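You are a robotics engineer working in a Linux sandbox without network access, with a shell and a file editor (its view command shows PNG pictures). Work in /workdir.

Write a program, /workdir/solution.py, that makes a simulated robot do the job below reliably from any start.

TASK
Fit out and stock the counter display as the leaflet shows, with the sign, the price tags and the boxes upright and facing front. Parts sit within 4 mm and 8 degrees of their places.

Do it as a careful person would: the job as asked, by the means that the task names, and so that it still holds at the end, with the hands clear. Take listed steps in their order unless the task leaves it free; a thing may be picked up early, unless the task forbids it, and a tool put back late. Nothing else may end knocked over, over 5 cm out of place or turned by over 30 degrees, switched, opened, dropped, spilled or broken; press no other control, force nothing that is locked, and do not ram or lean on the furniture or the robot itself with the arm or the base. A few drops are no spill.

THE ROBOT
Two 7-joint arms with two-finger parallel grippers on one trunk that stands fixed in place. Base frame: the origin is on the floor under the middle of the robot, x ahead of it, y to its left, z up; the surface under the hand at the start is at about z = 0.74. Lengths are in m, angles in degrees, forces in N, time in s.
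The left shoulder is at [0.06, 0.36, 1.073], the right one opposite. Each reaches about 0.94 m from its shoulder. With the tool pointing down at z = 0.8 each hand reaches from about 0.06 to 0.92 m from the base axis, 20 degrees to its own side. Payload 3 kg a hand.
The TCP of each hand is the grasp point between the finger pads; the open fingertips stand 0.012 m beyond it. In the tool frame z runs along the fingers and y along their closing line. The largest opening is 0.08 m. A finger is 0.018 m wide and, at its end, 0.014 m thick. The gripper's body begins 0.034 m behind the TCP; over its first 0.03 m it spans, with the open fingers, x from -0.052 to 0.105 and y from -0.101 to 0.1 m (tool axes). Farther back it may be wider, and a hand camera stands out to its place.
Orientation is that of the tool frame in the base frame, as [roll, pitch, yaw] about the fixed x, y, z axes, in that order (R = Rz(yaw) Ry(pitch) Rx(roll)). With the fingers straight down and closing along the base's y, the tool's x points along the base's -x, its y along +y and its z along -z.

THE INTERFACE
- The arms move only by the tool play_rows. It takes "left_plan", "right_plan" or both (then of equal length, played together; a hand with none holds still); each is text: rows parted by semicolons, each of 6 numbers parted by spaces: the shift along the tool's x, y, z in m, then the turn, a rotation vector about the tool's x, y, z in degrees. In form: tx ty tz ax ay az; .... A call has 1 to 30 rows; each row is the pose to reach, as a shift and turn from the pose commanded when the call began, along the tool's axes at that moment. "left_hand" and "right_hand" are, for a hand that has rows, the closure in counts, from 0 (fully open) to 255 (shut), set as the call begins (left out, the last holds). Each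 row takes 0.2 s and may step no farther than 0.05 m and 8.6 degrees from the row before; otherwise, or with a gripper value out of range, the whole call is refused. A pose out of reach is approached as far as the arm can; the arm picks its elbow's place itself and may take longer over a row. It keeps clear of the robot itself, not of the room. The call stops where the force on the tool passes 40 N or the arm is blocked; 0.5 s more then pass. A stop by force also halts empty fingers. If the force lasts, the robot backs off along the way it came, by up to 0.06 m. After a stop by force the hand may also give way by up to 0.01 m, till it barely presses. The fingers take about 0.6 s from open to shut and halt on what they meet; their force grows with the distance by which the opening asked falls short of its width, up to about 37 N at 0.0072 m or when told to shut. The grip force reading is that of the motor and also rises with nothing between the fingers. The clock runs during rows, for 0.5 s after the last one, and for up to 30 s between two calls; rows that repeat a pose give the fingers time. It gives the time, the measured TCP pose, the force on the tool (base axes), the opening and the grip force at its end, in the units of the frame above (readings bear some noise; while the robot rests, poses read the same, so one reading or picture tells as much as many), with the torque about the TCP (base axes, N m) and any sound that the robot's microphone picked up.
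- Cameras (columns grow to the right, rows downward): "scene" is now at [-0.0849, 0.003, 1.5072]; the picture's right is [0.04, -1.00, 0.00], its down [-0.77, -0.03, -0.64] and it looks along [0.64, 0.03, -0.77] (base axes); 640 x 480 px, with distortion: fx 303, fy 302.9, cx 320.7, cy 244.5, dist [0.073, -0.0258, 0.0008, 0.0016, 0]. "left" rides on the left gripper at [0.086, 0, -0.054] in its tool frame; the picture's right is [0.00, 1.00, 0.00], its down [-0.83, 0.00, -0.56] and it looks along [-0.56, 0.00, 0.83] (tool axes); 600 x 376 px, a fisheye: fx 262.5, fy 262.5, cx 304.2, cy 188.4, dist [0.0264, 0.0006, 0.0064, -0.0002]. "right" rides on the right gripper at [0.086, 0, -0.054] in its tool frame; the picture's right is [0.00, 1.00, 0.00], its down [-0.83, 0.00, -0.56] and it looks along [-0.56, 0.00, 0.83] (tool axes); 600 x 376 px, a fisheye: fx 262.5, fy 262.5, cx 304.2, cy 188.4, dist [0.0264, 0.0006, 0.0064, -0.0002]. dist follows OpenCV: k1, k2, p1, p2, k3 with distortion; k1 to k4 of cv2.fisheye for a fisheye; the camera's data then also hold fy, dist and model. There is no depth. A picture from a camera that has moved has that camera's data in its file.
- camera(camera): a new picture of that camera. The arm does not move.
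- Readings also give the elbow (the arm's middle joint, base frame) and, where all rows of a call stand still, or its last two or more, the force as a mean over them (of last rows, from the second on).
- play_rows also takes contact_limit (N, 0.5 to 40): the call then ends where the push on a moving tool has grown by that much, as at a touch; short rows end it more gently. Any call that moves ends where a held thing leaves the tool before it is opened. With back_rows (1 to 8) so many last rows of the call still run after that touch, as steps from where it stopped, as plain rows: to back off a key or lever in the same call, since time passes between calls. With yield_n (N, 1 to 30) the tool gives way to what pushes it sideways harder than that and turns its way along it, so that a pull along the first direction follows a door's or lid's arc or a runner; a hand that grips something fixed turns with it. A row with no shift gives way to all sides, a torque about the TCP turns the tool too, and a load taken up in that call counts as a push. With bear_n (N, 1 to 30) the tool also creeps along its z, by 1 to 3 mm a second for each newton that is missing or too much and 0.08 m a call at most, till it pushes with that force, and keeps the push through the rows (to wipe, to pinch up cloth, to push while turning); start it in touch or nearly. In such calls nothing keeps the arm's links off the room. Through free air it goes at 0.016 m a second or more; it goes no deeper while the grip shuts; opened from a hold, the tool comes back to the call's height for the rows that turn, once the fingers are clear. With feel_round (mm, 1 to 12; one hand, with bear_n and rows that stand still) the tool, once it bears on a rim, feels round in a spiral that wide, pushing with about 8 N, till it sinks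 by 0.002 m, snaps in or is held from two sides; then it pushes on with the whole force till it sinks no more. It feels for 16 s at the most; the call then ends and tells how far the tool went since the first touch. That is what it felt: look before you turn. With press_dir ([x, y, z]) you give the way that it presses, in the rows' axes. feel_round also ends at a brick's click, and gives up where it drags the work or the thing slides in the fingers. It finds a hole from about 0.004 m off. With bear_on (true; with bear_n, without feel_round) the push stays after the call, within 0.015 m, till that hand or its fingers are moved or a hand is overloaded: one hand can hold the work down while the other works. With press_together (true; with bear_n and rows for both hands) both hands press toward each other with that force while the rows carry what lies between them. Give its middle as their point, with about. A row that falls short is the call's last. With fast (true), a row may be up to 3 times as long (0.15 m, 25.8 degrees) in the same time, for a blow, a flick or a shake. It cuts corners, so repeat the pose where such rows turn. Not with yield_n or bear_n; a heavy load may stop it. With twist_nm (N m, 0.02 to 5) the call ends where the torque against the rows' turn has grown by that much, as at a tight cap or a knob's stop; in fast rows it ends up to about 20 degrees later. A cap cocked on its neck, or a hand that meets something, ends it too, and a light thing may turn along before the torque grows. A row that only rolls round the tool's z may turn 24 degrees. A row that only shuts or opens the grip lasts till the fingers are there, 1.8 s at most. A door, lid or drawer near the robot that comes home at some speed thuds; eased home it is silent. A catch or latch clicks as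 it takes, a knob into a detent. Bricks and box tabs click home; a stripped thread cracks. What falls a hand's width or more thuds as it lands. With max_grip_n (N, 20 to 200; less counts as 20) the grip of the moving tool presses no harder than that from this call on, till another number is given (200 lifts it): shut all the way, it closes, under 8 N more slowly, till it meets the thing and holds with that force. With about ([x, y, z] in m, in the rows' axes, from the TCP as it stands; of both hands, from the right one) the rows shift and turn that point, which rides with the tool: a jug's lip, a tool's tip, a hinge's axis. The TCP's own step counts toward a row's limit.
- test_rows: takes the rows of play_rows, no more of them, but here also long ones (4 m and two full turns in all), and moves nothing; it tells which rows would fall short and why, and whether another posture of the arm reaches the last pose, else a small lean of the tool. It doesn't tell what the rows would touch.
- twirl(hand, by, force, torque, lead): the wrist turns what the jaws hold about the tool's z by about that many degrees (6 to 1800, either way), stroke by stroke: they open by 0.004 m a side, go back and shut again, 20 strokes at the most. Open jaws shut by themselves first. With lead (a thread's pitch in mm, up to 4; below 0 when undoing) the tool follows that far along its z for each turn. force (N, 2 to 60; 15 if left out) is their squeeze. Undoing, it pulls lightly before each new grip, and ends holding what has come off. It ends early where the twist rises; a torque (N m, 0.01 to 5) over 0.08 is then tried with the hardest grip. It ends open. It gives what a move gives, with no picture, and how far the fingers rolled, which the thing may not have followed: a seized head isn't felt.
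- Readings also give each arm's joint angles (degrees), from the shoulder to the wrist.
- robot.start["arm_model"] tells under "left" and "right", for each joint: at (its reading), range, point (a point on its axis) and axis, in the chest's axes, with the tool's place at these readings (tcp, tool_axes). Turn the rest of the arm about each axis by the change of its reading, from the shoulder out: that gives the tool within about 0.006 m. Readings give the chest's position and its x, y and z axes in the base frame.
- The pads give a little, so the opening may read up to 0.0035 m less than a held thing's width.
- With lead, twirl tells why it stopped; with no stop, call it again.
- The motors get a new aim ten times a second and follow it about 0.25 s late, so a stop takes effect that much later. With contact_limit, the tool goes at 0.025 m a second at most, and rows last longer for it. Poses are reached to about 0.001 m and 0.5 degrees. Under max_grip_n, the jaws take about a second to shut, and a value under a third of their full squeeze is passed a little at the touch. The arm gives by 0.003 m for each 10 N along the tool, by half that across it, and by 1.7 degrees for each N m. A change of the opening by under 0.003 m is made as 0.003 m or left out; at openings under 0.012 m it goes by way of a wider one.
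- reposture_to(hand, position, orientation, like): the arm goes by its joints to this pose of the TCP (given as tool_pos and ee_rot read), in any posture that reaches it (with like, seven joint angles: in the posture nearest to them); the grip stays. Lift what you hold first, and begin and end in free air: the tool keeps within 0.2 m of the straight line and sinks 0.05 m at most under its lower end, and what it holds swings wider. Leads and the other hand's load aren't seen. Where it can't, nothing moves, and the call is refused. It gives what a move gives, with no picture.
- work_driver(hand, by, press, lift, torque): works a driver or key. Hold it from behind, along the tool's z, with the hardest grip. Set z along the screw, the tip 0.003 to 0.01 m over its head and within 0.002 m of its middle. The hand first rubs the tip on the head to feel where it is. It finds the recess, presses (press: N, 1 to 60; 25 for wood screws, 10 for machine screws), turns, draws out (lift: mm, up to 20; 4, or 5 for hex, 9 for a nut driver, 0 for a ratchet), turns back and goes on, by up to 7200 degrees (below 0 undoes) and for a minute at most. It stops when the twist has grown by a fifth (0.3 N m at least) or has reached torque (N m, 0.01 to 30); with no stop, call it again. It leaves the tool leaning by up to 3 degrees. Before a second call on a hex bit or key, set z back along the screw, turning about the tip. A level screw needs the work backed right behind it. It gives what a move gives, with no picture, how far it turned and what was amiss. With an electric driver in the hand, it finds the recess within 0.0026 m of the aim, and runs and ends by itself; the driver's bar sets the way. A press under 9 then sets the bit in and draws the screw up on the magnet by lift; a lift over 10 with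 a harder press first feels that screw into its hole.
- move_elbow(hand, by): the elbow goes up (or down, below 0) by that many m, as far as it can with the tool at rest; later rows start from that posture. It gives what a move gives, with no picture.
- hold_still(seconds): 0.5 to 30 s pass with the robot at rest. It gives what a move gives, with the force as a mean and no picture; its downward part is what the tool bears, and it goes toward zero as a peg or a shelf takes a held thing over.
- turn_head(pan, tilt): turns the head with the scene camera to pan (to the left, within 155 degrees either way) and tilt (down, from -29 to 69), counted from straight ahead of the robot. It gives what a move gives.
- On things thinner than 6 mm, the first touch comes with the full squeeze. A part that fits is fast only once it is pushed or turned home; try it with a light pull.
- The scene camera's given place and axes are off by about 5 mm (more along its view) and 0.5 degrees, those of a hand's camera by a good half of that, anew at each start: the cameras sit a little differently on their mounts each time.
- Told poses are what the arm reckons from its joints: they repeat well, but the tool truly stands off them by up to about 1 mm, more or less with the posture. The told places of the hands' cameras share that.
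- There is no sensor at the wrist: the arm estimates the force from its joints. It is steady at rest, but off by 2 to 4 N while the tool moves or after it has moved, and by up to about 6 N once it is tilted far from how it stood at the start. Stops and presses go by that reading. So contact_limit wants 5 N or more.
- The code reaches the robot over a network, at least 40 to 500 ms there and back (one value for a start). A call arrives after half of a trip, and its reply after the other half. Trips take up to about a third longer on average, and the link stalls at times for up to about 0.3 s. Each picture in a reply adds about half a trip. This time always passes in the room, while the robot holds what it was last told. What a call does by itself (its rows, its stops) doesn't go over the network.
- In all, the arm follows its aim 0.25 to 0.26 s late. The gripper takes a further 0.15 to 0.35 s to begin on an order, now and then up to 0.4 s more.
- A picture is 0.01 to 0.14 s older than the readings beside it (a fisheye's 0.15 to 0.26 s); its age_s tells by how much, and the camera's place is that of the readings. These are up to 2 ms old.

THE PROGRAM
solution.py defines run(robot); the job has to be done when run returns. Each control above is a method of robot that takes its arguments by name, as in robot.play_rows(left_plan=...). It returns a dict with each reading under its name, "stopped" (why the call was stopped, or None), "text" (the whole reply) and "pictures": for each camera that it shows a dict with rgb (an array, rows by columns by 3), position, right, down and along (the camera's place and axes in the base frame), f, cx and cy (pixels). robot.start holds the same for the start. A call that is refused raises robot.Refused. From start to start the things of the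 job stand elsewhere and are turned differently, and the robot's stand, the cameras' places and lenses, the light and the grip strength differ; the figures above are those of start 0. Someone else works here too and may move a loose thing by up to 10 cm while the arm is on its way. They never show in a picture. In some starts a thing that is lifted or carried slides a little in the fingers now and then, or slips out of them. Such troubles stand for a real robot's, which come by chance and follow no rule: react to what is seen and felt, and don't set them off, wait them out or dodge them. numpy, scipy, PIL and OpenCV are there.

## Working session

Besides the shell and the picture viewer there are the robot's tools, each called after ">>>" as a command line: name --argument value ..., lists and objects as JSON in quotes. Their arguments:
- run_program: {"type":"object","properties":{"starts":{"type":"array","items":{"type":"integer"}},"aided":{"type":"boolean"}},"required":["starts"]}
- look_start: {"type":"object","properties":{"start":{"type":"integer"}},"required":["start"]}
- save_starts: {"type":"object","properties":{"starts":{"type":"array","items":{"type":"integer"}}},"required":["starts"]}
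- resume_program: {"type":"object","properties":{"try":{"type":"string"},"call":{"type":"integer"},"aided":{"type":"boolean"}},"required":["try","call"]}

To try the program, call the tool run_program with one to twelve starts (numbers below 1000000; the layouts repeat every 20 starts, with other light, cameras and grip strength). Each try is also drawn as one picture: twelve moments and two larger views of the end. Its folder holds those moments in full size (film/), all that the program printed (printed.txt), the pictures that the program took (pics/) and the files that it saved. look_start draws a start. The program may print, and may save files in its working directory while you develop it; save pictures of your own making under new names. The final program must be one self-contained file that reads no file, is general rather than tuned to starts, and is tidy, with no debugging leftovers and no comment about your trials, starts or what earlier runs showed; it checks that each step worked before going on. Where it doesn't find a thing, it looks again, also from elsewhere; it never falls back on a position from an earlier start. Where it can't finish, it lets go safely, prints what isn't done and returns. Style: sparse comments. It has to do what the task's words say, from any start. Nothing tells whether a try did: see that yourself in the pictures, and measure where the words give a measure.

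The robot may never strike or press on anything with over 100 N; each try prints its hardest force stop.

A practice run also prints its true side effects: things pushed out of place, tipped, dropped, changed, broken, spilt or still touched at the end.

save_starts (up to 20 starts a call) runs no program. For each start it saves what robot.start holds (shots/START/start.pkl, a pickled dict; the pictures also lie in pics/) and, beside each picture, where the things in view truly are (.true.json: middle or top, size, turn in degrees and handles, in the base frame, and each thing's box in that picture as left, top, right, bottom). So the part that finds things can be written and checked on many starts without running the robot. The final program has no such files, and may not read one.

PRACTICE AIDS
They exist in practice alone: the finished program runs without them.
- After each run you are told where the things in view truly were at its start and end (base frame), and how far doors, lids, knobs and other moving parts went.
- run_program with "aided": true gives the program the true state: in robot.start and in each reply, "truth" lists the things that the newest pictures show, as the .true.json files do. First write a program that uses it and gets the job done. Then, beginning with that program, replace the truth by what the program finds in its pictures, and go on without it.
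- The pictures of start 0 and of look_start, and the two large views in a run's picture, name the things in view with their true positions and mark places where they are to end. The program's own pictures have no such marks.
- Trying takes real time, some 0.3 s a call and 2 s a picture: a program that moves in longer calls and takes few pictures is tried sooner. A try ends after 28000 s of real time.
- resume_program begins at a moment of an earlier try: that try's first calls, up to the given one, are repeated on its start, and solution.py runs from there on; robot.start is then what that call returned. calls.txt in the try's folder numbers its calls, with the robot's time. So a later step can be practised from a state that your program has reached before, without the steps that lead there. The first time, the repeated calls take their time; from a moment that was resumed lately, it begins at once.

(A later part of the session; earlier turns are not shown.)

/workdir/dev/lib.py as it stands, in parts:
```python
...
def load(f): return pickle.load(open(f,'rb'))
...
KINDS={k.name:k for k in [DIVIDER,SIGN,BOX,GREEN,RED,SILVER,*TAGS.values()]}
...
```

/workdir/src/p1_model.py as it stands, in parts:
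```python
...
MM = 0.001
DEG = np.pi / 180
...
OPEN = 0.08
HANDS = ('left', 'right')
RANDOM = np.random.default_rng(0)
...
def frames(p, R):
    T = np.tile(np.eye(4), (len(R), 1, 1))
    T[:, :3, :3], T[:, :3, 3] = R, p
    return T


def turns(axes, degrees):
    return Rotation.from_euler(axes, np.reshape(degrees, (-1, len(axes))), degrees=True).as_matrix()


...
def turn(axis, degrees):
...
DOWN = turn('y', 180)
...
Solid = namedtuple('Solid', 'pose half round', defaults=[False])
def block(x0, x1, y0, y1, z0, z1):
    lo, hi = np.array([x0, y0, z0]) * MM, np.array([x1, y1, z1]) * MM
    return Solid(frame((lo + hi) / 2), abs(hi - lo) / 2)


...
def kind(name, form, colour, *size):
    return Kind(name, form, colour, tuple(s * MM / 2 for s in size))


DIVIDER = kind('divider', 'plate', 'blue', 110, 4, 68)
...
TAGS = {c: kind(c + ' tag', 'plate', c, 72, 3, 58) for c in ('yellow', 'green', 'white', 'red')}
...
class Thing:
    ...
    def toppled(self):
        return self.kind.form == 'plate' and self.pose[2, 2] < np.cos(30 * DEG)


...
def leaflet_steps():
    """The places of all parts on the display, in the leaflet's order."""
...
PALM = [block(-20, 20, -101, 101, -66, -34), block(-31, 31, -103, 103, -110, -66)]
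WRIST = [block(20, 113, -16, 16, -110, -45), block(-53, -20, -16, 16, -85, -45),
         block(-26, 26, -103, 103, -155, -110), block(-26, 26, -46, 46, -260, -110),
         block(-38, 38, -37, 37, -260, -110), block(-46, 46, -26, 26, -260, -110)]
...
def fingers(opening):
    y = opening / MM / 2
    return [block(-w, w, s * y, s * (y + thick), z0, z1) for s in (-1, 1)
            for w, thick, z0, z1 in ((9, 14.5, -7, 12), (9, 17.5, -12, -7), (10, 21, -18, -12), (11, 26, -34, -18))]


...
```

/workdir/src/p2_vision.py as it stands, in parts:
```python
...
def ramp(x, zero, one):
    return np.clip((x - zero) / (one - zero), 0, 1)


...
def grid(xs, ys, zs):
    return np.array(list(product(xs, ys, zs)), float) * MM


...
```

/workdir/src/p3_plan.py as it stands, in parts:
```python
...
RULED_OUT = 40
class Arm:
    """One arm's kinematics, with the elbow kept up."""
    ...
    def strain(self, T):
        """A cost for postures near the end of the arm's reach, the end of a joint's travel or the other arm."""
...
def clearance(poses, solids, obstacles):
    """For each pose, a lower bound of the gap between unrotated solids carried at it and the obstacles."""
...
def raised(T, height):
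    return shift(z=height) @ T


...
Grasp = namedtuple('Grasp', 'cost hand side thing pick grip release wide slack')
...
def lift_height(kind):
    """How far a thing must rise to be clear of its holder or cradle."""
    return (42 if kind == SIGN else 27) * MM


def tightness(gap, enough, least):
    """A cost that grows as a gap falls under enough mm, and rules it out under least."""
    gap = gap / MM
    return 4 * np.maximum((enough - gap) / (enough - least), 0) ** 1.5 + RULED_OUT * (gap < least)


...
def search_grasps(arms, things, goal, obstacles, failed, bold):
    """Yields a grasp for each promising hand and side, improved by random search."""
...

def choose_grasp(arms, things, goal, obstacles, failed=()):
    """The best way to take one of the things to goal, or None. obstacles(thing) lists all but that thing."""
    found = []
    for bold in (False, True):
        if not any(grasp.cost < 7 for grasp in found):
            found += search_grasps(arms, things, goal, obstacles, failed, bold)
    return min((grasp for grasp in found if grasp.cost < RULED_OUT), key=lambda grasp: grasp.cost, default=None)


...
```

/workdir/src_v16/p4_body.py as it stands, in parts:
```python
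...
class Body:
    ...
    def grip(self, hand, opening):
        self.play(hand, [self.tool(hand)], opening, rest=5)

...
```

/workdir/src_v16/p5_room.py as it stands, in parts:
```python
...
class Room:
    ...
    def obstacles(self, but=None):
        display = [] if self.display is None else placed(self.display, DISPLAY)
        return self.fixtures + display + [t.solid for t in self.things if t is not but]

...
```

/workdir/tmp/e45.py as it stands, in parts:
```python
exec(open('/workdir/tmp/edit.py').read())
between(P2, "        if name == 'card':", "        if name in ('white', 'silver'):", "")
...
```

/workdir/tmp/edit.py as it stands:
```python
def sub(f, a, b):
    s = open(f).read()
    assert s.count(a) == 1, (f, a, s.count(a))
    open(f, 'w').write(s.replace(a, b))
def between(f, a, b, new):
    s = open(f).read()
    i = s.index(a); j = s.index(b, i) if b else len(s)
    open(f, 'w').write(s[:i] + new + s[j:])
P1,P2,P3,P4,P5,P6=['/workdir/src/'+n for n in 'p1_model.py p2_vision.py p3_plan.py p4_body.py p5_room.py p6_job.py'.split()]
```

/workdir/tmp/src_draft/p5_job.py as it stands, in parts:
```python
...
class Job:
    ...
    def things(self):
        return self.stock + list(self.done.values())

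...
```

```bash
cd /workdir; cat tmp/t50.py; cat dev/drops.py; cat dev/hooks.py; cat tmp/edit.py
```

```text
exec(open('/workdir/dev/lib.py').read())
for run,e,T,bl in load('tmp/fallen.pkl'):
    k=KINDS[e['kind']]; th=Thing(k,T)
    if not th.toppled: continue
    n=int(run.split('start')[1]); st=load(f'data/{n}/start.pkl'); arms={h:Arm(st,h) for h in HANDS}
    if k==DIVIDER and T[2,2]<0: th.pose=T@turn('x',180)
    obs=[Solid(*s) for s in bl]+[block(0,2000,-1000,1000,700,740)]
    pl=[p for p in leaflet_steps() if p.kind==k][0]; t0=time.time()
    best=min(p[0] for p in loose_picks(th,obs))
    h=choose_handover(arms,th,[e['display']@pl.pose,e['pose']],obs)
    s='%s %-10s th%4.0f best pick %.1f'%(run[-2:],k.name,np.arctan2(th.pose[2,1],th.pose[2,2])/DEG,best)
    if h:
        g=h.grasp; tool=th.pose@h.pick
        s+=' | %s takes c%.1f axis%d tilt%.0f at%s B s%.0f ln%.0f goal%d meet z%s %s'%(g.hand,g.cost,abs(h.hold[:3,1]).argmax(),np.arccos(-tool[2,2])/DEG,(h.hold[:3,3]/MM).round(),g.grip[0,3]/MM,np.arcsin(g.grip[0,2])/DEG,differ(g.release,e['pose'],1,1),(h.meeting@h.hold)[:3,2],(h.meeting@g.grip)[:3,2])
    print(s,'%.0fs'%(time.time()-t0),flush=True)

# ---- experiment: let plates fall, look at them
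def _work(self):
    room, body = self.room, self.body
    room.survey(); rng = np.random.default_rng(int(room.display[0, 3] * 1e5))
    for place in self.steps[:7]:
        if place.kind == SIGN:
            self.fulfil(place); continue
        try:
            grasp, goal = self.approach(place); hand, thing = grasp.hand, grasp.thing
            tool = thing.pose @ grasp.pick; body.feel(hand, tool, 7, 4 * MM); body.settle(hand, tool); body.grip(hand, 0)
            h = rng.uniform(18, 45) * MM
            body.line(hand, raised(tool, h)); T = raised(tool, h) @ shift(rng.uniform(-6, 6) * MM, rng.choice([-1, 1]) * rng.uniform(2, 6) * MM) @ turn('x', rng.uniform(-4, 4)); body.line(hand, T)
            body.play(hand, paced([T, raised(T, 0.06)], 0.012), 0.05); body.line(hand, raised(T, 0.07)); body.call('hold_still', seconds=1)
            room.things.remove(thing); c = thing.pose[:3, 3] - [0, 0, 0.02]
            for yaw in (0, 100, -100):
                v = room.look_at(c, c + grid((-60, 0, 60), (-60, 0, 60), [0]), 0.24, yaw=yaw); dev('fallen', room, thing)
            name = NAMES.get(thing.kind.name, thing.kind.name.replace(' tag', ' price tag'))
            ts = sorted([t for t in STATE['truth'] if t['name'] == name], key=lambda t: norm(np.array(t['centre']) - c))
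            print(place.name, 'h%.0f' % (h / MM), ts and (fmt(apply(inv(thing.pose), ts[0]['centre']) / MM, 0), ts[0]['yaw'], ts[0]['tilt'], ts[0].get('foot_top_z')))
        except Setback as e: print(place.name, e)
Job.work = _work
final = lambda spy: None


# ================= dev hooks
import pickle, time, traceback
LOG = open('log.txt', 'w'); REC = []; STATE = {'n': 0, 'truth': None, 'pic': None, 'calls': 0}
NAMES = {'sign': 'header sign', 'divider': 'shelf divider', 'box': 'mini cling film box', 'silver roll': 'mini cling film roll', 'red roll': 'snack bag roll'}
def log(*a): LOG.write(' '.join(str(x) for x in a) + '\n'); LOG.flush()
def fmt(v, d=1): return '[' + ' '.join('%.*f' % (d, x) for x in v) + ']'
UN = np.array([MM] * 3 + [DEG] * 3)
def vs_truth(kind, pose):
    name = NAMES.get(kind.name, kind.name.replace(' tag', ' price tag'))
    c = [t for t in STATE['truth'] or [] if t['name'] == name]
    if not c: return ''
    t = min(c, key=lambda t: norm(np.array(t['centre']) - pose[:3, 3])); e = apply(inv(level(pose)), t['centre']) / MM
    if norm(e) > 130: return ''
    return 'true%s y%.0f t%s' % (fmt(e), (t['yaw'] - heading(pose) + 90) % 180 - 90, t['tilt'])
class Spy:
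    def __init__(s, r): s.r = r; s.start = r.start; s.Refused = r.Refused; STATE['truth'] = r.start.get('truth')
    def __getattr__(s, name):
        f = getattr(s.r, name)
        def call(**kw):
            STATE['calls'] += 1
            try: r = f(**kw)
            except s.r.Refused as e: log('REFUSED', name, e); raise
            if r.get('truth'): STATE['truth'] = r['truth']
            if name == 'camera':
                STATE['n'] += 1; p = dict(r['pictures'][kw['camera']]); ok, png = cv2.imencode('.png', p.pop('rgb')); p['png'] = png
                p['state'] = {k: v for k, v in {**(REC[-1][3] if REC else s.start), **r}.items() if k not in ('pictures', 'text', 'arm_model')}; p['camera'] = kw['camera']
                pickle.dump(p, open('p%03d.pkl' % STATE['n'], 'wb'))
            elif name != 'test_rows':
                h = kw.get('hand') or ('left' if 'left_plan' in kw else 'right')
                REC.append((STATE['calls'], name, {k: v for k, v in kw.items()}, {k: v for k, v in r.items() if k != 'pictures'}))
                if name not in ('play_rows', 'turn_head'): log('   #%d' % STATE['calls'], name, h, r.get(h + '_joint angles'))
                if r['stopped'] and 'contact_limit' not in kw: log('   #%d STOP' % STATE['calls'], r['stopped'][:250])
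                extra = [l for l in r['text'].split('\n') if 'sound' in l.lower() or 'heard' in l.lower()]
                if extra: log('   #%d' % STATE['calls'], extra)
            return r
        return call
EV = []
def dev(what, room, *a):
    b = room.body; n = STATE['n']; ev = dict(what=what, pic=n, call=STATE['calls'], mounts=dict(b.mounts), whites=dict(b.whites), display=room.display,
        things=[(t.kind.name, t.pose.copy()) for t in room.things], truth=STATE['truth'])
    for x in a:
        if isinstance(x, Thing): ev['kind'] = x.kind.name; ev['pose'] = x.pose.copy(); ev['index'] = room.things.index(x) if x in room.things else None
        elif isinstance(x, Fit): ev['fit'] = tuple(x)
        elif isinstance(x, np.ndarray) and x.shape == (4, 4): ev['grip'] = x.copy()
    if what == 'measure' and room.on_display(a[1].pose): what = ev['what'] = 'post'
    elif what == 'measure': what = ev['what'] = 'pre'
    EV.append(ev); pre = '  %s p%d #%d' % (what, n, STATE['calls'])
    if what == 'calibrated':
        t = [t for t in STATE['truth'] or [] if t['name'] == 'counter display']
        log(pre, '%.2f' % a[0].support, fmt(a[0].pose[:3, 3] / MM), '%.1f' % heading(a[0].pose), t and (t[0]['centre'], t[0]['yaw']))
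    elif what == 'survey': log(pre, len(room.things), '; '.join(t.kind.name[:3] + vs_truth(t.kind, t.pose)[4:-3] for t in room.things))
    elif what == 'grasp':
        g = a[1]; z = g.grip[:3, 2]; ev['grasp'] = tuple(g._replace(thing=room.things.index(g.thing))); ev['place'] = a[0].name
        log('%s: %s c%.1f s%.0f cam%+d ln%.0f rl%.0f rel%s t=%.0f' % (a[0].name, g.hand[0], g.cost, g.grip[0, 3] / MM, np.sign(g.grip[0, 0]), np.arcsin(z[0]) / DEG, np.arctan2(z[1], -z[2]) / DEG, fmt(offset(room.display @ a[0].pose, g.release)[1:3] / MM, 0), b.reading['t']))
    elif what in ('pre', 'post', 'again', 'near', 'shown'):
        v, t, f = a; log(pre, 'sup%.2f' % f.support, fmt(offset(t.pose, f.pose) / UN), 'e%.2f' % f.ends, vs_truth(t.kind, f.pose))
    elif what in ('gripped', 'watch'):
        v, t, g = a[:3]; h = v.hand; T = b.tool(h) @ inv(g)
        if what == 'gripped': STATE['g0'] = g.copy()
        log(pre, 'op%.1f' % (b.opening(h) / MM), 'F' + fmt(b.reading[h + '_ft_force']), vs_truth(t.kind, T), 'd' + fmt(offset(inv(STATE['g0']), inv(g)) / UN))
    elif what == 'slide': log(pre, 'm%.2f' % a[1], fmt((offset(np.eye(4), a[0]) / UN)[[0, 2, 4]]))
    elif what == 'sight': log(pre, 'sup%.2f/%d' % (a[0].support, a[0].count), fmt((offset(room.display, a[0].pose) / UN)[[0, 1, 2, 5]]))
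    elif what == 'down': log(pre, 'short%.1f' % (a[2] / MM), 'F' + fmt(b.reading[a[0] + '_ft_force']), (b.reading['stopped'] or '')[:30], 'q' + fmt(b.reading[a[0] + '_joint angles'], 0))
    elif what == 'note': log(pre, *[x for x in a if isinstance(x, (str, int, float))])
def final(spy):
    if not STATE['truth']: return
    spy.turn_head(pan=0, tilt=50); spy.camera(camera='scene'); TT = STATE['truth']; D = EV[-1]['display'].copy(); worst = []
    td = [t for t in TT if t['name'] == 'counter display']
    if td: D[:2, 3] = td[0]['centre'][:2]
    for p in leaflet_steps():
        name = NAMES.get(p.kind.name, p.kind.name.replace(' tag', ' price tag')); S = D @ p.pose; c = [t for t in TT if t['name'] == name]
        if p.kind == GREEN: continue
        e = min([apply(inv(S), t['centre']) / MM for t in c] or [np.full(3, 99.)], key=norm); worst.append((norm(e), p.name, fmt(e)))
    worst.sort(reverse=True); log('FINAL', sum(w[0] > 30 for w in worst), 'unseen;', '; '.join('%s %s' % w[1:] for w in [w for w in worst if w[0] < 30][:2]))
_run = run
def run(robot):
    t0 = time.time()
    try: spy = Spy(robot); _run(spy); final(spy)
    except Exception: log(traceback.format_exc()); print(traceback.format_exc()[-600:])
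    pickle.dump((EV, REC), open('ev.pkl', 'wb')); log('real %.0f s cpu %.0f' % (time.time() - t0, time.process_time()))
def sub(f, a, b):
    s = open(f).read()
    assert s.count(a) == 1, (f, a, s.count(a))
    open(f, 'w').write(s.replace(a, b))
def between(f, a, b, new):
    s = open(f).read()
    i = s.index(a); j = s.index(b, i) if b else len(s)
    open(f, 'w').write(s[:i] + new + s[j:])
P1,P2,P3,P4,P5,P6=['/workdir/src/'+n for n in 'p1_model.py p2_vision.py p3_plan.py p4_body.py p5_room.py p6_job.py'.split()]
```

```bash
cd /workdir; cp -r src src_v17; cat tmp/t48.py; cat dev/lib.py; grep -n -A14 '^white tag' runs/024_start83/log.txt 2>/dev/null | cut -c1-170 | head -40; ls runs | tail -20
```

```text
exec(open('/workdir/dev/lib.py').read())
out=[]
for run in sorted(glob.glob('runs/025_*')):
    E,R=load(run+'/ev.pkl'); F=[e for e in E if e['what']=='fallen']
    S=[e for e in E if e['what']=='survey'][0]; P=[Thing(KINDS[k],p) for k,p in S['things'] if KINDS[k].form=='plate']
    rack=[s for t in P for s in holder(t)+placed(t.pose@shift(z=-t.kind.half[2]),[block(-t.kind.half[0]/MM-19,t.kind.half[0]/MM+19,-25,25,-10,0)])]
    for i in range(0,len(F),3):
        e=F[i+2]; k=KINDS[e['kind']]; vs=[rview(run,x['pic'],x) for x in F[i:i+3]]; t=true_of(e,e['pose'],0.1)
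        t0=time.time(); T=spot_fallen(vs,k,e['pose'],TABLE+0.03)
        bl=world(e,False)+rack
        fits=[refit(vs,Thing(k,p),bl,spread(5,5,5,8,5,5),[shift(z=-8*MM),shift(z=-18*MM)]) for p in T]; t1=time.time()
        j=max(range(len(fits)),key=lambda j:fits[j].support+0.3*fits[j].ends-0.01*j); f=fits[j]; T=f.pose
        back=k in TAGS.values() and any(faces_backward(v,Thing(k,T),bl) for v in vs)
        if back: T=T@turn('x',180)
        th=np.arctan2(T[2,1],T[2,2])/DEG
        print(run[-2:],'%-10s'%k.name,'j%d sup%.2f e%.2f n%d'%(j,f.support,f.ends,f.count),'th%.0f tilt%.0f'%(th,np.arccos(T[2,2])/DEG),'B'*back,t and ('true',t['tilt'],((t['centre']-T[:3,3])/MM).round(1)),'%.1fs'%(t1-t0))
        if t: out.append((run,e,T,bl))
pickle.dump([(r,e,T,[tuple(s) for s in bl]) for r,e,T,bl in out],open('tmp/fallen.pkl','wb'))
import sys,pickle,glob,time
for f in sorted(glob.glob('/workdir/src/p*.py')): exec(compile(open(f).read(),f,'exec'))
np.set_printoptions(precision=2,suppress=True,linewidth=170)
def load(f): return pickle.load(open(f,'rb'))
def tpose(t): return shift(*t['centre'])@turn('z',t['yaw'])
def tool_of(st,h): return frame(st[h+'_tool_pos'],Rotation.from_euler('xyz',st[h+'_ee_rot'],degrees=True).as_matrix())
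def hand_of(name): return 'right' if name in('red','green','dr0','dr1','dr2','rackr') else 'left'
def dview(n,name,mounts=None):
    p=load(f'/workdir/data/{n}/{name}.pkl')
    if name=='scene': return View(p)
    h=hand_of(name); return View(p,mounts[h] if mounts else np.eye(4),None,h,p['state'][h+'_opening'])
KN={'header sign':SIGN,'shelf divider':DIVIDER,'mini cling film box':BOX,'mini cling film roll':SILVER,'snack bag roll':RED,**{c+' price tag':k for c,k in TAGS.items()}}
def truth(n): return load(f'/workdir/data/{n}/start.pkl')['truth']
def tdisp(TT):
    t=[t for t in TT if t['name']=='counter display'][0]; T=tpose(t); T[2,3]=TABLE; return T
def draw(v,solids,blockers=(),sc=2,creases=(0,1,2),flip=True,col=(0,0,255),im=None):
    if im is None:
        im=(np.clip(v.rgb*(0.6+0.4*v.usable[...,None])*190,0,255)).astype(np.uint8)[:,:,::-1]
        im=cv2.resize(im,None,fx=sc,fy=sc,interpolation=cv2.INTER_CUBIC)
    for s in solids:
        P=outline(s,v.eye,creases)[0]
        if len(P):
            for u in (v.project(P[~hidden(P,v.eye,blockers)])+0.5)*sc-0.5:
                if abs(u).max()<5000: cv2.circle(im,(int(round(u[0])),int(round(u[1]))),1,col,-1)
    return np.ascontiguousarray(im[::-1,::-1]) if flip and v.fisheye else im
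def tile(ims,cols,out='/workdir/tmp/a.png'):
    h=max(i.shape[0] for i in ims);w=max(i.shape[1] for i in ims)
    M=np.zeros(((len(ims)+cols-1)//cols*h,cols*w,3),np.uint8)
    for k,i in enumerate(ims): M[k//cols*h:k//cols*h+i.shape[0],k%cols*w:k%cols*w+i.shape[1]]=i
    cv2.imwrite(out,M)
def crop(v,solids,P,w=60,h=40,sc=5,more=()):
    im=draw(v,solids,sc=sc,flip=False); im=draw(v,more,sc=sc,flip=False,col=(0,255,0),im=im); u=v.project(np.array([P]))[0]*sc
    im=np.pad(im,((900,900),(900,900),(0,0))); x,y=int(u[0])+900,int(u[1])+900
    return np.ascontiguousarray(im[y-h*sc:y+h*sc,x-w*sc:x+w*sc][::-1,::-1])
def rview(run,n,ev=None):
    p=load(f'{run}/p{n:03d}.pkl'); p['rgb']=cv2.imdecode(p['png'],1); h=p['camera']
    if h=='scene': return View(p)
    st=p['state']
    if h+'_tool_pos' not in st: st=[r for r in load(f'{run}/ev.pkl')[1] if r[0]<=ev['call']][-1][3]
    return View(p,ev['mounts'][h] if ev else np.eye(4),ev['whites'].get(h) if ev else None,h,st[h+'_opening'])
KINDS={k.name:k for k in [DIVIDER,SIGN,BOX,GREEN,RED,SILVER,*TAGS.values()]}
def evs(run): return load(f'{run}/ev.pkl')[0]
NAMES = {'sign': 'header sign', 'divider': 'shelf divider', 'box': 'mini cling film box', 'silver roll': 'mini cling film roll', 'red roll': 'snack bag roll'}
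def true_of(e,pose,lim=0.02):
    name=NAMES.get(e['kind'],e['kind'].replace(' tag',' price tag'))
    c=[t for t in e['truth'] or [] if t['name']==name and norm(np.array(t['centre'])-pose[:3,3])<lim]
    return c[0] if c else None
def world(e,skip=True):
    ths=[Thing(KINDS[k],p) for i,(k,p) in enumerate(e['things']) if not(skip and i==e.get('index'))]
    return placed(e['display'],DISPLAY)+[t.solid for t in ths]
RUNS=sorted(glob.glob('/workdir/runs/01[01]_*'))
import os
def rawview(run,n,mounts,whites,R,call):
    p=load(f"{run}/p{n:03d}.pkl"); p['rgb']=cv2.imdecode(p['png'],1); h=p['camera']; st=p['state']
    if h=='scene': return View(p)
    if h+'_tool_pos' not in st: st=[r for r in R if r[0]<=call][-1][3]
    v=View(p,mounts[h],whites.get(h),h,st[h+'_opening']); v.reading=tool_of(st,h); return v
def recal(run,E,R):
    if not os.path.exists(run+'/recal.pkl'):
        e=E[0]; vs=[rawview(run,n,{h:np.eye(4) for h in HANDS},e['whites'],R,3) for n in range(2,8)]
        f,m=calibrate(vs,e['fit'][0],[Thing(KINDS[k],p).solid for k,p in e['things']]); pickle.dump((f.pose,m),open(run+'/recal.pkl','wb'))
    return load(run+'/recal.pkl')
def each(whats,form=None,runs=None):
    for run in runs or RUNS:
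        E,R=load(run+'/ev.pkl'); old=run.split('/')[-1]<'012'
        if old: disp,mounts=recal(run,E,R)
        for e in E:
            if e['what'] in whats and (form is None or KINDS[e['kind']].form in form):
                if old: e['mounts'],e['display']=mounts,disp
                e['run']=run; e['R']=R; e['E']=E
                yield e,rawview(run,e['pic'],e['mounts'],e['whites'],R,e['call'])
80:white tag: l c0.9 s-0 cam-1 ln0 rl0 rel[0 -0] t=513
81-  pre p48 #237 sup0.99 [-0.4 -1.1 -0.1 -0.0 0.1 -0.5] e0.97 true[-0.1 -0.5 0.1] y-1 t0
82-  near p49 #243 sup1.00 [0.3 -0.0 0.0 -0.0 -0.0 -0.1] e1.00 true[-0.4 -0.4 0.1] y-0 t0
83-  gripped p50 #249 op2.5 F[0.5 0.2 0.7] true[-0.1 -0.1 0.2] y0 t0 d[-0.0 -0.0 -0.0 -0.0 0.0 -0.0]
84-   #251 STOP stopped in row 5 (left hand): the held thing left the tool; the commanded pose is now the measured one
85-  note p50 #251 CARRY stopped in row 5 (left hand): the held thing left the tool; the commanded pose is now the measured one
86-   #252 hold_still right [-21.3, -37.0, -18.9, 139.5, -12.0, 76.3, -33.7]
87-  note p51 #258 scan white tag [0.47 0.1  0.78]
88-  note p52 #260 scan white tag [0.47 0.1  0.78]
89-  note p53 #262 scan white tag [0.47 0.1  0.78]
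90-   #264 reposture_to left [-46.0, -34.8, 0.8, 140.1, 0.4, 74.9, -45.6]
91-   #268 reposture_to left [45.6, -15.3, 2.1, 146.6, 0.7, 48.6, 46.8]
92-  note p55 #269 scan white tag [0.38 0.04 0.78]
93-   #271 reposture_to left [-3.4, -18.9, -0.1, 147.6, -0.9, 66.5, -3.1]
94-  note p56 #272 scan white tag [0.39 0.38 0.78]
--
169:white tag: r c1.2 s1 cam+1 ln5 rl0 rel[0 -0] t=1008
170-  pre p104 #432 sup0.09 [2.4 -1.4 -0.0 -0.0 -0.0 -0.5] e0.14 true[-29.7 -19.3 -11.0] y42 t54
171-  again p105 #437 sup0.20 [5.2 -0.6 0.0 0.0 0.0 2.6] e0.29 true[-33.5 -18.4 -11.0] y39 t54
172-  note p106 #441 scan white tag [0.4  0.01 0.78]
173-  note p107 #444 scan white tag [0.4  0.01 0.78]
174-   #446 reposture_to left [47.9, -8.7, 1.1, 139.9, 0.4, 48.4, 48.8]
175-  note p108 #447 scan white tag [0.4  0.01 0.78]
176-   #449 reposture_to left [-46.1, -35.0, 0.9, 140.5, 0.3, 74.3, -45.6]
177-   #453 reposture_to left [48.6, -15.7, -0.7, 146.7, -0.4, 48.7, 48.1]
178-  note p110 #454 scan white tag [0.38 0.04 0.78]
179-   #456 reposture_to left [-3.3, -19.1, -0.2, 147.5, -1.1, 66.6, -2.6]
180-  note p111 #457 scan white tag [0.39 0.38 0.78]
181-   #462 reposture_to left [45.8, -16.3, 1.9, 147.8, 0.6, 48.2, 47.3]
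182-  note p113 #463 scan white tag [0.37 0.05 0.78]
183-   #465 reposture_to left [-3.3, -19.7, -0.3, 148.2, -0.9, 66.4, -3.2]
--
224:white tag: r c1.2 s0 cam+1 ln5 rl0 rel[0 -0] t=1324
225-  pre p140 #553 sup0.11 [2.2 -1.2 -0.0 -0.0 -0.0 -0.2] e0.14 true[-29.9 -19.0 -11.0] y42 t54
226-  again p141 #558 sup0.20 [-3.9 -0.1 -0.0 -0.0 -0.0 -0.4] e0.27 true[-23.7 -20.1 -11.0] y42 t54
227-  note p142 #562 scan white tag [0.4  0.01 0.78]
228-  note p143 #565 scan white tag [0.4  0.01 0.78]
229-   #567 reposture_to left [47.6, -8.6, 1.5, 139.7, -0.1, 49.0, 48.9]
230-  note p144 #568 scan white tag [0.4  0.01 0.78]
231-   #570 reposture_to left [-45.8, -34.9, 0.7, 140.3, 0.3, 74.6, -45.6]
022_start78
023_start78
024_start83
024_start84
024_start85
024_start86
024_start89
024_start90
024_start91
024_start92
024_start93
024_start94
024_start98
024_start99
025_start1
025_start10
025_start14
025_start18
025_start3
025_start7
```

```bash
cd /workdir; cat > tmp/e1.py <<'EOF'
exec(open('/workdir/tmp/edit.py').read())
between(P3, "def choose_grasp(", None, '''def end_grasps(arms, thing, goal, obstacles, failed):
    """Yields grasps that take a toppled tag by its two ends, at a slant from which it can be stood at goal."""
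    height, slant, bite = np.array(list(product(range(-4, 25, 4), range(-65, 66, 5), (3, 4.5, 6, 9, 12, 16)))).T
    for (hand, arm), side in product(arms.items(), (90, -90)):
        grips = frames(np.outer(height, [0, 0, MM]), turns('x', slant)) @ turn('z', side) @ DOWN
        grips[:, :3, 3] += grips[:, :3, 2] * (bite[:, None] - 12) * MM
        cost = 6 * ramp(bite, 12, 3) + abs(height - 16) / 10 + (slant / 40) ** 2 + 3 * failed.count((hand, side))
        for pose in (thing.pose, goal):
            tools = pose @ grips
            cost += tightness(clearance(tools, fingers(OPEN), obstacles), 2, -1)
            cost += tightness(clearance(tools, PALM + WRIST, obstacles + [Thing(thing.kind, pose).solid]), 10, 2.5)
            cost += np.maximum(arm.strain(tools), arm.strain(raised(tools, lift_height(thing.kind) + 8 * MM)))
        k = cost.argmin()
        yield Grasp(cost[k], hand, side, thing, grips[k], grips[k], goal, OPEN, OPEN)


def choose_grasp(arms, things, goal, obstacles, failed=()):
    """The best way to take one of the things to goal, or None. obstacles(thing) lists all but that thing."""
    found = []
    if things[0].toppled and things[0].kind in TAGS.values():
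        found += end_grasps(arms, things[0], goal, obstacles(things[0]), failed)
    for bold in (False, True):
        if not any(grasp.cost < 7 for grasp in found):
            found += search_grasps(arms, things, goal, obstacles, failed, bold)
    return min((grasp for grasp in found if grasp.cost < RULED_OUT), key=lambda grasp: grasp.cost, default=None)
''')
sub(P1, "return self.kind.form == 'plate' and self.pose[2, 2] < np.cos(30 * DEG)", "return self.kind.form == 'plate' and abs(self.pose[2, 1]) > np.sin(15 * DEG)")
EOF
python3 tmp/e1.py; cat > tmp/t51.py <<'EOF'
exec(open('/workdir/dev/lib.py').read())
for run,e,T,bl in load('tmp/fallen.pkl'):
    k=KINDS[e['kind']]; th=Thing(k,T)
    n=int(run.split('start')[1]); st=load(f'data/{n}/start.pkl'); arms={h:Arm(st,h) for h in HANDS}
    if k==DIVIDER and T[2,2]<0: th.pose=T@turn('x',180)
    s='%s %-10s th%4.0f z%.0f '%(run[-2:],k.name,np.arctan2(th.pose[2,1],th.pose[2,2])/DEG,th.pose[2,3]/MM)
    if th.toppled:
        obs=[Solid(*s) for s in bl]+[block(0,2000,-1000,1000,700,740)]
        pl=[p for p in leaflet_steps() if p.kind==k][0]; t0=time.time()
        for goal in (e['display']@pl.pose,e['pose'],e['pose']@turn('z',180)):
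            g=choose_grasp(arms,[th],goal,lambda t:obs)
            if g: s+=' | %s c%4.1f side%4d at%s pick%3.0f place%3.0f'%(g.hand[0],g.cost,g.side,(g.grip[1:3,3]/MM).round(),np.arccos(-(th.pose@g.pick)[2,2])/DEG,np.arccos(-g.grip[2,2])/DEG)
            else: s+=' | none'
        s+=' %.0fs'%(time.time()-t0)
    print(s,flush=True)
EOF
python3 tmp/t51.py
```

```text
t1 divider    th  -0 z792 
t1 divider    th   0 z793 
t1 yellow tag th -57 z768  | l c 0.1 side  90 at[ 0. 16.] pick 42 place 15 | l c 1.6 side  90 at[ 0. 20.] pick 52 place  5 | r c 0.7 side  90 at[ 0. 16.] pick 32 place 25 9s
t1 green tag  th -53 z770  | l c 0.9 side  90 at[ 0. 12.] pick 28 place 25 | l c 3.7 side -90 at[ 0. 12.] pick 23 place 30 | l c 0.9 side  90 at[ 0. 12.] pick 28 place 25 9s
t1 red tag    th  -0 z790 
10 divider    th  65 z758  | none | none | none 55s
10 divider    th -69 z762  | none | none | none 55s
10 yellow tag th  17 z790  | l c 0.7 side  90 at[ 0. 16.] pick  3 place 20 | l c 0.9 side  90 at[ 0. 16.] pick  3 place 20 | l c 2.1 side -90 at[-0. 12.] pick 17 place  0 10s
10 green tag  th-109 z763  | none | none | none 66s
10 white tag  th  91 z743  | none | none | none 67s
10 red tag    th   8 z758 
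14 divider    th  88 z769  | none | none | none 55s
14 divider    th -70 z765  | none | none | none 54s
14 yellow tag th -89 z743  | none | none | none 67s
14 green tag  th 103 z749  | none | none | none 67s
14 white tag  th -57 z772  | r c 1.7 side  90 at[0. 4.] pick 37 place 20 | l c 3.0 side -90 at[ 0. 12.] pick 22 place 35 | l c 1.2 side -90 at[ 0. 12.] pick 22 place 35 11s
Still running in the background as job /tmp/bash_jobs.1000/9db8b4db4439 (pid 7861).
```

```bash
kill -- -$(cat /tmp/bash_jobs.1000/9db8b4db4439/pid); cd /workdir; cat > tmp/e2.py <<'EOF'
exec(open('/workdir/tmp/edit.py').read())
between(P3, "def end_grasps(", "def choose_grasp(", '''def end_grasps(arms, thing, goal, obstacles, failed):
    """Yields grasps that take a toppled tag by its two ends, at a slant from which it can be stood at goal."""
    height, slant, back = RANDOM.uniform((-10, -75, -4), (26, 75, 26), (4000, 3)).T
    edge = grid([0], (-1, 0, 1), np.linspace(-1, 1, 59) * thing.kind.half[2] / MM)
    for (hand, arm), side in product(arms.items(), (90, -90)):
        grips = frames(np.outer(height, [0, 0, MM]), turns('x', slant)) @ turn('z', side) @ DOWN
        grips[:, :3, 3] -= grips[:, :3, 2] * back[:, None] * MM
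        on_pad = (abs((edge - grips[:, None, :3, 3]) @ grips[:, :3, :3] - [0, 0, 3.5 * MM])[..., ::2] < 8.5 * MM).all(2).sum(1)
        cost = 8 * ramp(on_pad, 45, 0) + RULED_OUT * (on_pad < 4) + abs(height - 16) / 10 + (slant / 40) ** 2
        for pose in (thing.pose, goal):
            tools = pose @ grips
            cost += tightness(clearance(tools, fingers(OPEN), obstacles), 2, -1)
            cost += tightness(clearance(tools, PALM + WRIST, obstacles + [Thing(thing.kind, pose).solid]), 10, 2.5)
        best = np.argsort(cost)[:200]
        cost = cost[best] + arm.strain(thing.pose @ grips[best]) + arm.strain(goal @ grips[best])
        grip = grips[best[cost.argmin()]]
        yield Grasp(cost.min() + 3 * failed.count((hand, side)), hand, side, thing, grip, grip, goal, OPEN, OPEN)


''')
between(P3, "    found = []\n    if things[0].toppled", "    return min((grasp", '''    found = []
    if things[0].toppled and things[0].kind in TAGS.values():
        found += end_grasps(arms, things[0], goal, obstacles(things[0]), failed)
    else:
        for bold in (False, True):
            if not any(grasp.cost < 7 for grasp in found):
                found += search_grasps(arms, things, goal, obstacles, failed, bold)
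''')
EOF
python3 tmp/e2.py; sed -i 's/    if th.toppled:/    if th.toppled and k!=DIVIDER:/' tmp/t51.py; sed -i "s/    n=int(run/    if T[2,3]<0.7445: th.pose=shift(*T[:2,3],0.7415)@turn('z',heading(T))@turn('x',90*np.sign(T[2,1]))\n    n=int(run/" tmp/t51.py; timeout 550 python3 tmp/t51.py
```

```text
t1 divider    th  -0 z792 
t1 divider    th   0 z793 
t1 yellow tag th -57 z768  | l c 0.0 side  90 at[-0. 21.] pick 53 place  4 | l c 0.9 side  90 at[-0. 26.] pick 56 place  2 | r c 0.6 side  90 at[-4. 25.] pick 32 place 25 11s
t1 green tag  th -53 z770  | l c 0.9 side  90 at[-1. 14.] pick 31 place 22 | r c 2.1 side  90 at[-3. 13.] pick 42 place 11 | l c 0.9 side -90 at[-6. 24.] pick 28 place 25 11s
t1 red tag    th  -0 z790 
10 divider    th  65 z758 
10 divider    th -69 z762 
10 yellow tag th  17 z790  | l c 0.7 side  90 at[ 0. 16.] pick  1 place 18 | l c 0.8 side -90 at[ 2. 23.] pick  0 place 17 | l c 2.3 side  90 at[-0. 12.] pick 10 place  6 11s
10 green tag  th-109 z763  | none | none | none 11s
10 white tag  th  90 z742  | none | none | none 12s
10 red tag    th   8 z758 
14 divider    th  88 z769 
14 divider    th -70 z765 
14 yellow tag th -90 z742  | r c23.6 side -90 at[-13.  -4.] pick 15 place 75 | none | none 12s
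14 green tag  th 103 z749  | none | none | none 12s
14 white tag  th -57 z772  | r c 1.2 side  90 at[-1. 10.] pick 35 place 22 | l c 1.8 side  90 at[-5. 19.] pick 41 place 16 | l c 1.1 side  90 at[-6. 23.] pick 29 place 28 12s
14 red tag    th 103 z749  | none | none | none 13s
18 divider    th   0 z791 
18 divider    th  47 z775 
18 yellow tag th -59 z767  | l c 0.2 side  90 at[-3. 26.] pick 44 place 15 | r c 1.1 side  90 at[-3. 27.] pick 47 place 13 | l c 0.2 side  90 at[-2. 24.] pick 44 place 15 12s
18 green tag  th -71 z776  | l c 1.3 side  90 at[-6. 21.] pick 50 place 21 | none | l c 1.2 side  90 at[-5. 21.] pick 39 place 32 11s
18 white tag  th -56 z769  | r c 4.4 side  90 at[-7. 14.] pick 38 place 19 | l c 4.8 side -90 at[-2. 10.] pick 21 place 35 | l c 1.8 side -90 at[-6. 16.] pick 15 place 41 12s
t3 divider    th  62 z782 
t3 divider    th -15 z796 
t3 yellow tag th -91 z769  | r c 4.4 side  90 at[-7. 11.] pick 41 place 49 | r c 5.7 side -90 at[-8. 18.] pick 24 place 67 | l c 3.5 side -90 at[-8. 11.] pick 32 place 58 12s
t3 green tag  th-109 z763  | l c21.8 side -90 at[-13.  -6.] pick 34 place 74 | none | none 12s
t3 white tag  th -56 z770  | r c 1.0 side  90 at[-5. 22.] pick 34 place 21 | r c 2.1 side  90 at[-5. 22.] pick 44 place 12 | l c 0.9 side  90 at[-3. 17.] pick 27 place 28 12s
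t7 divider    th  62 z782 
t7 divider    th   0 z785 
t7 green tag  th  -1 z787 
```

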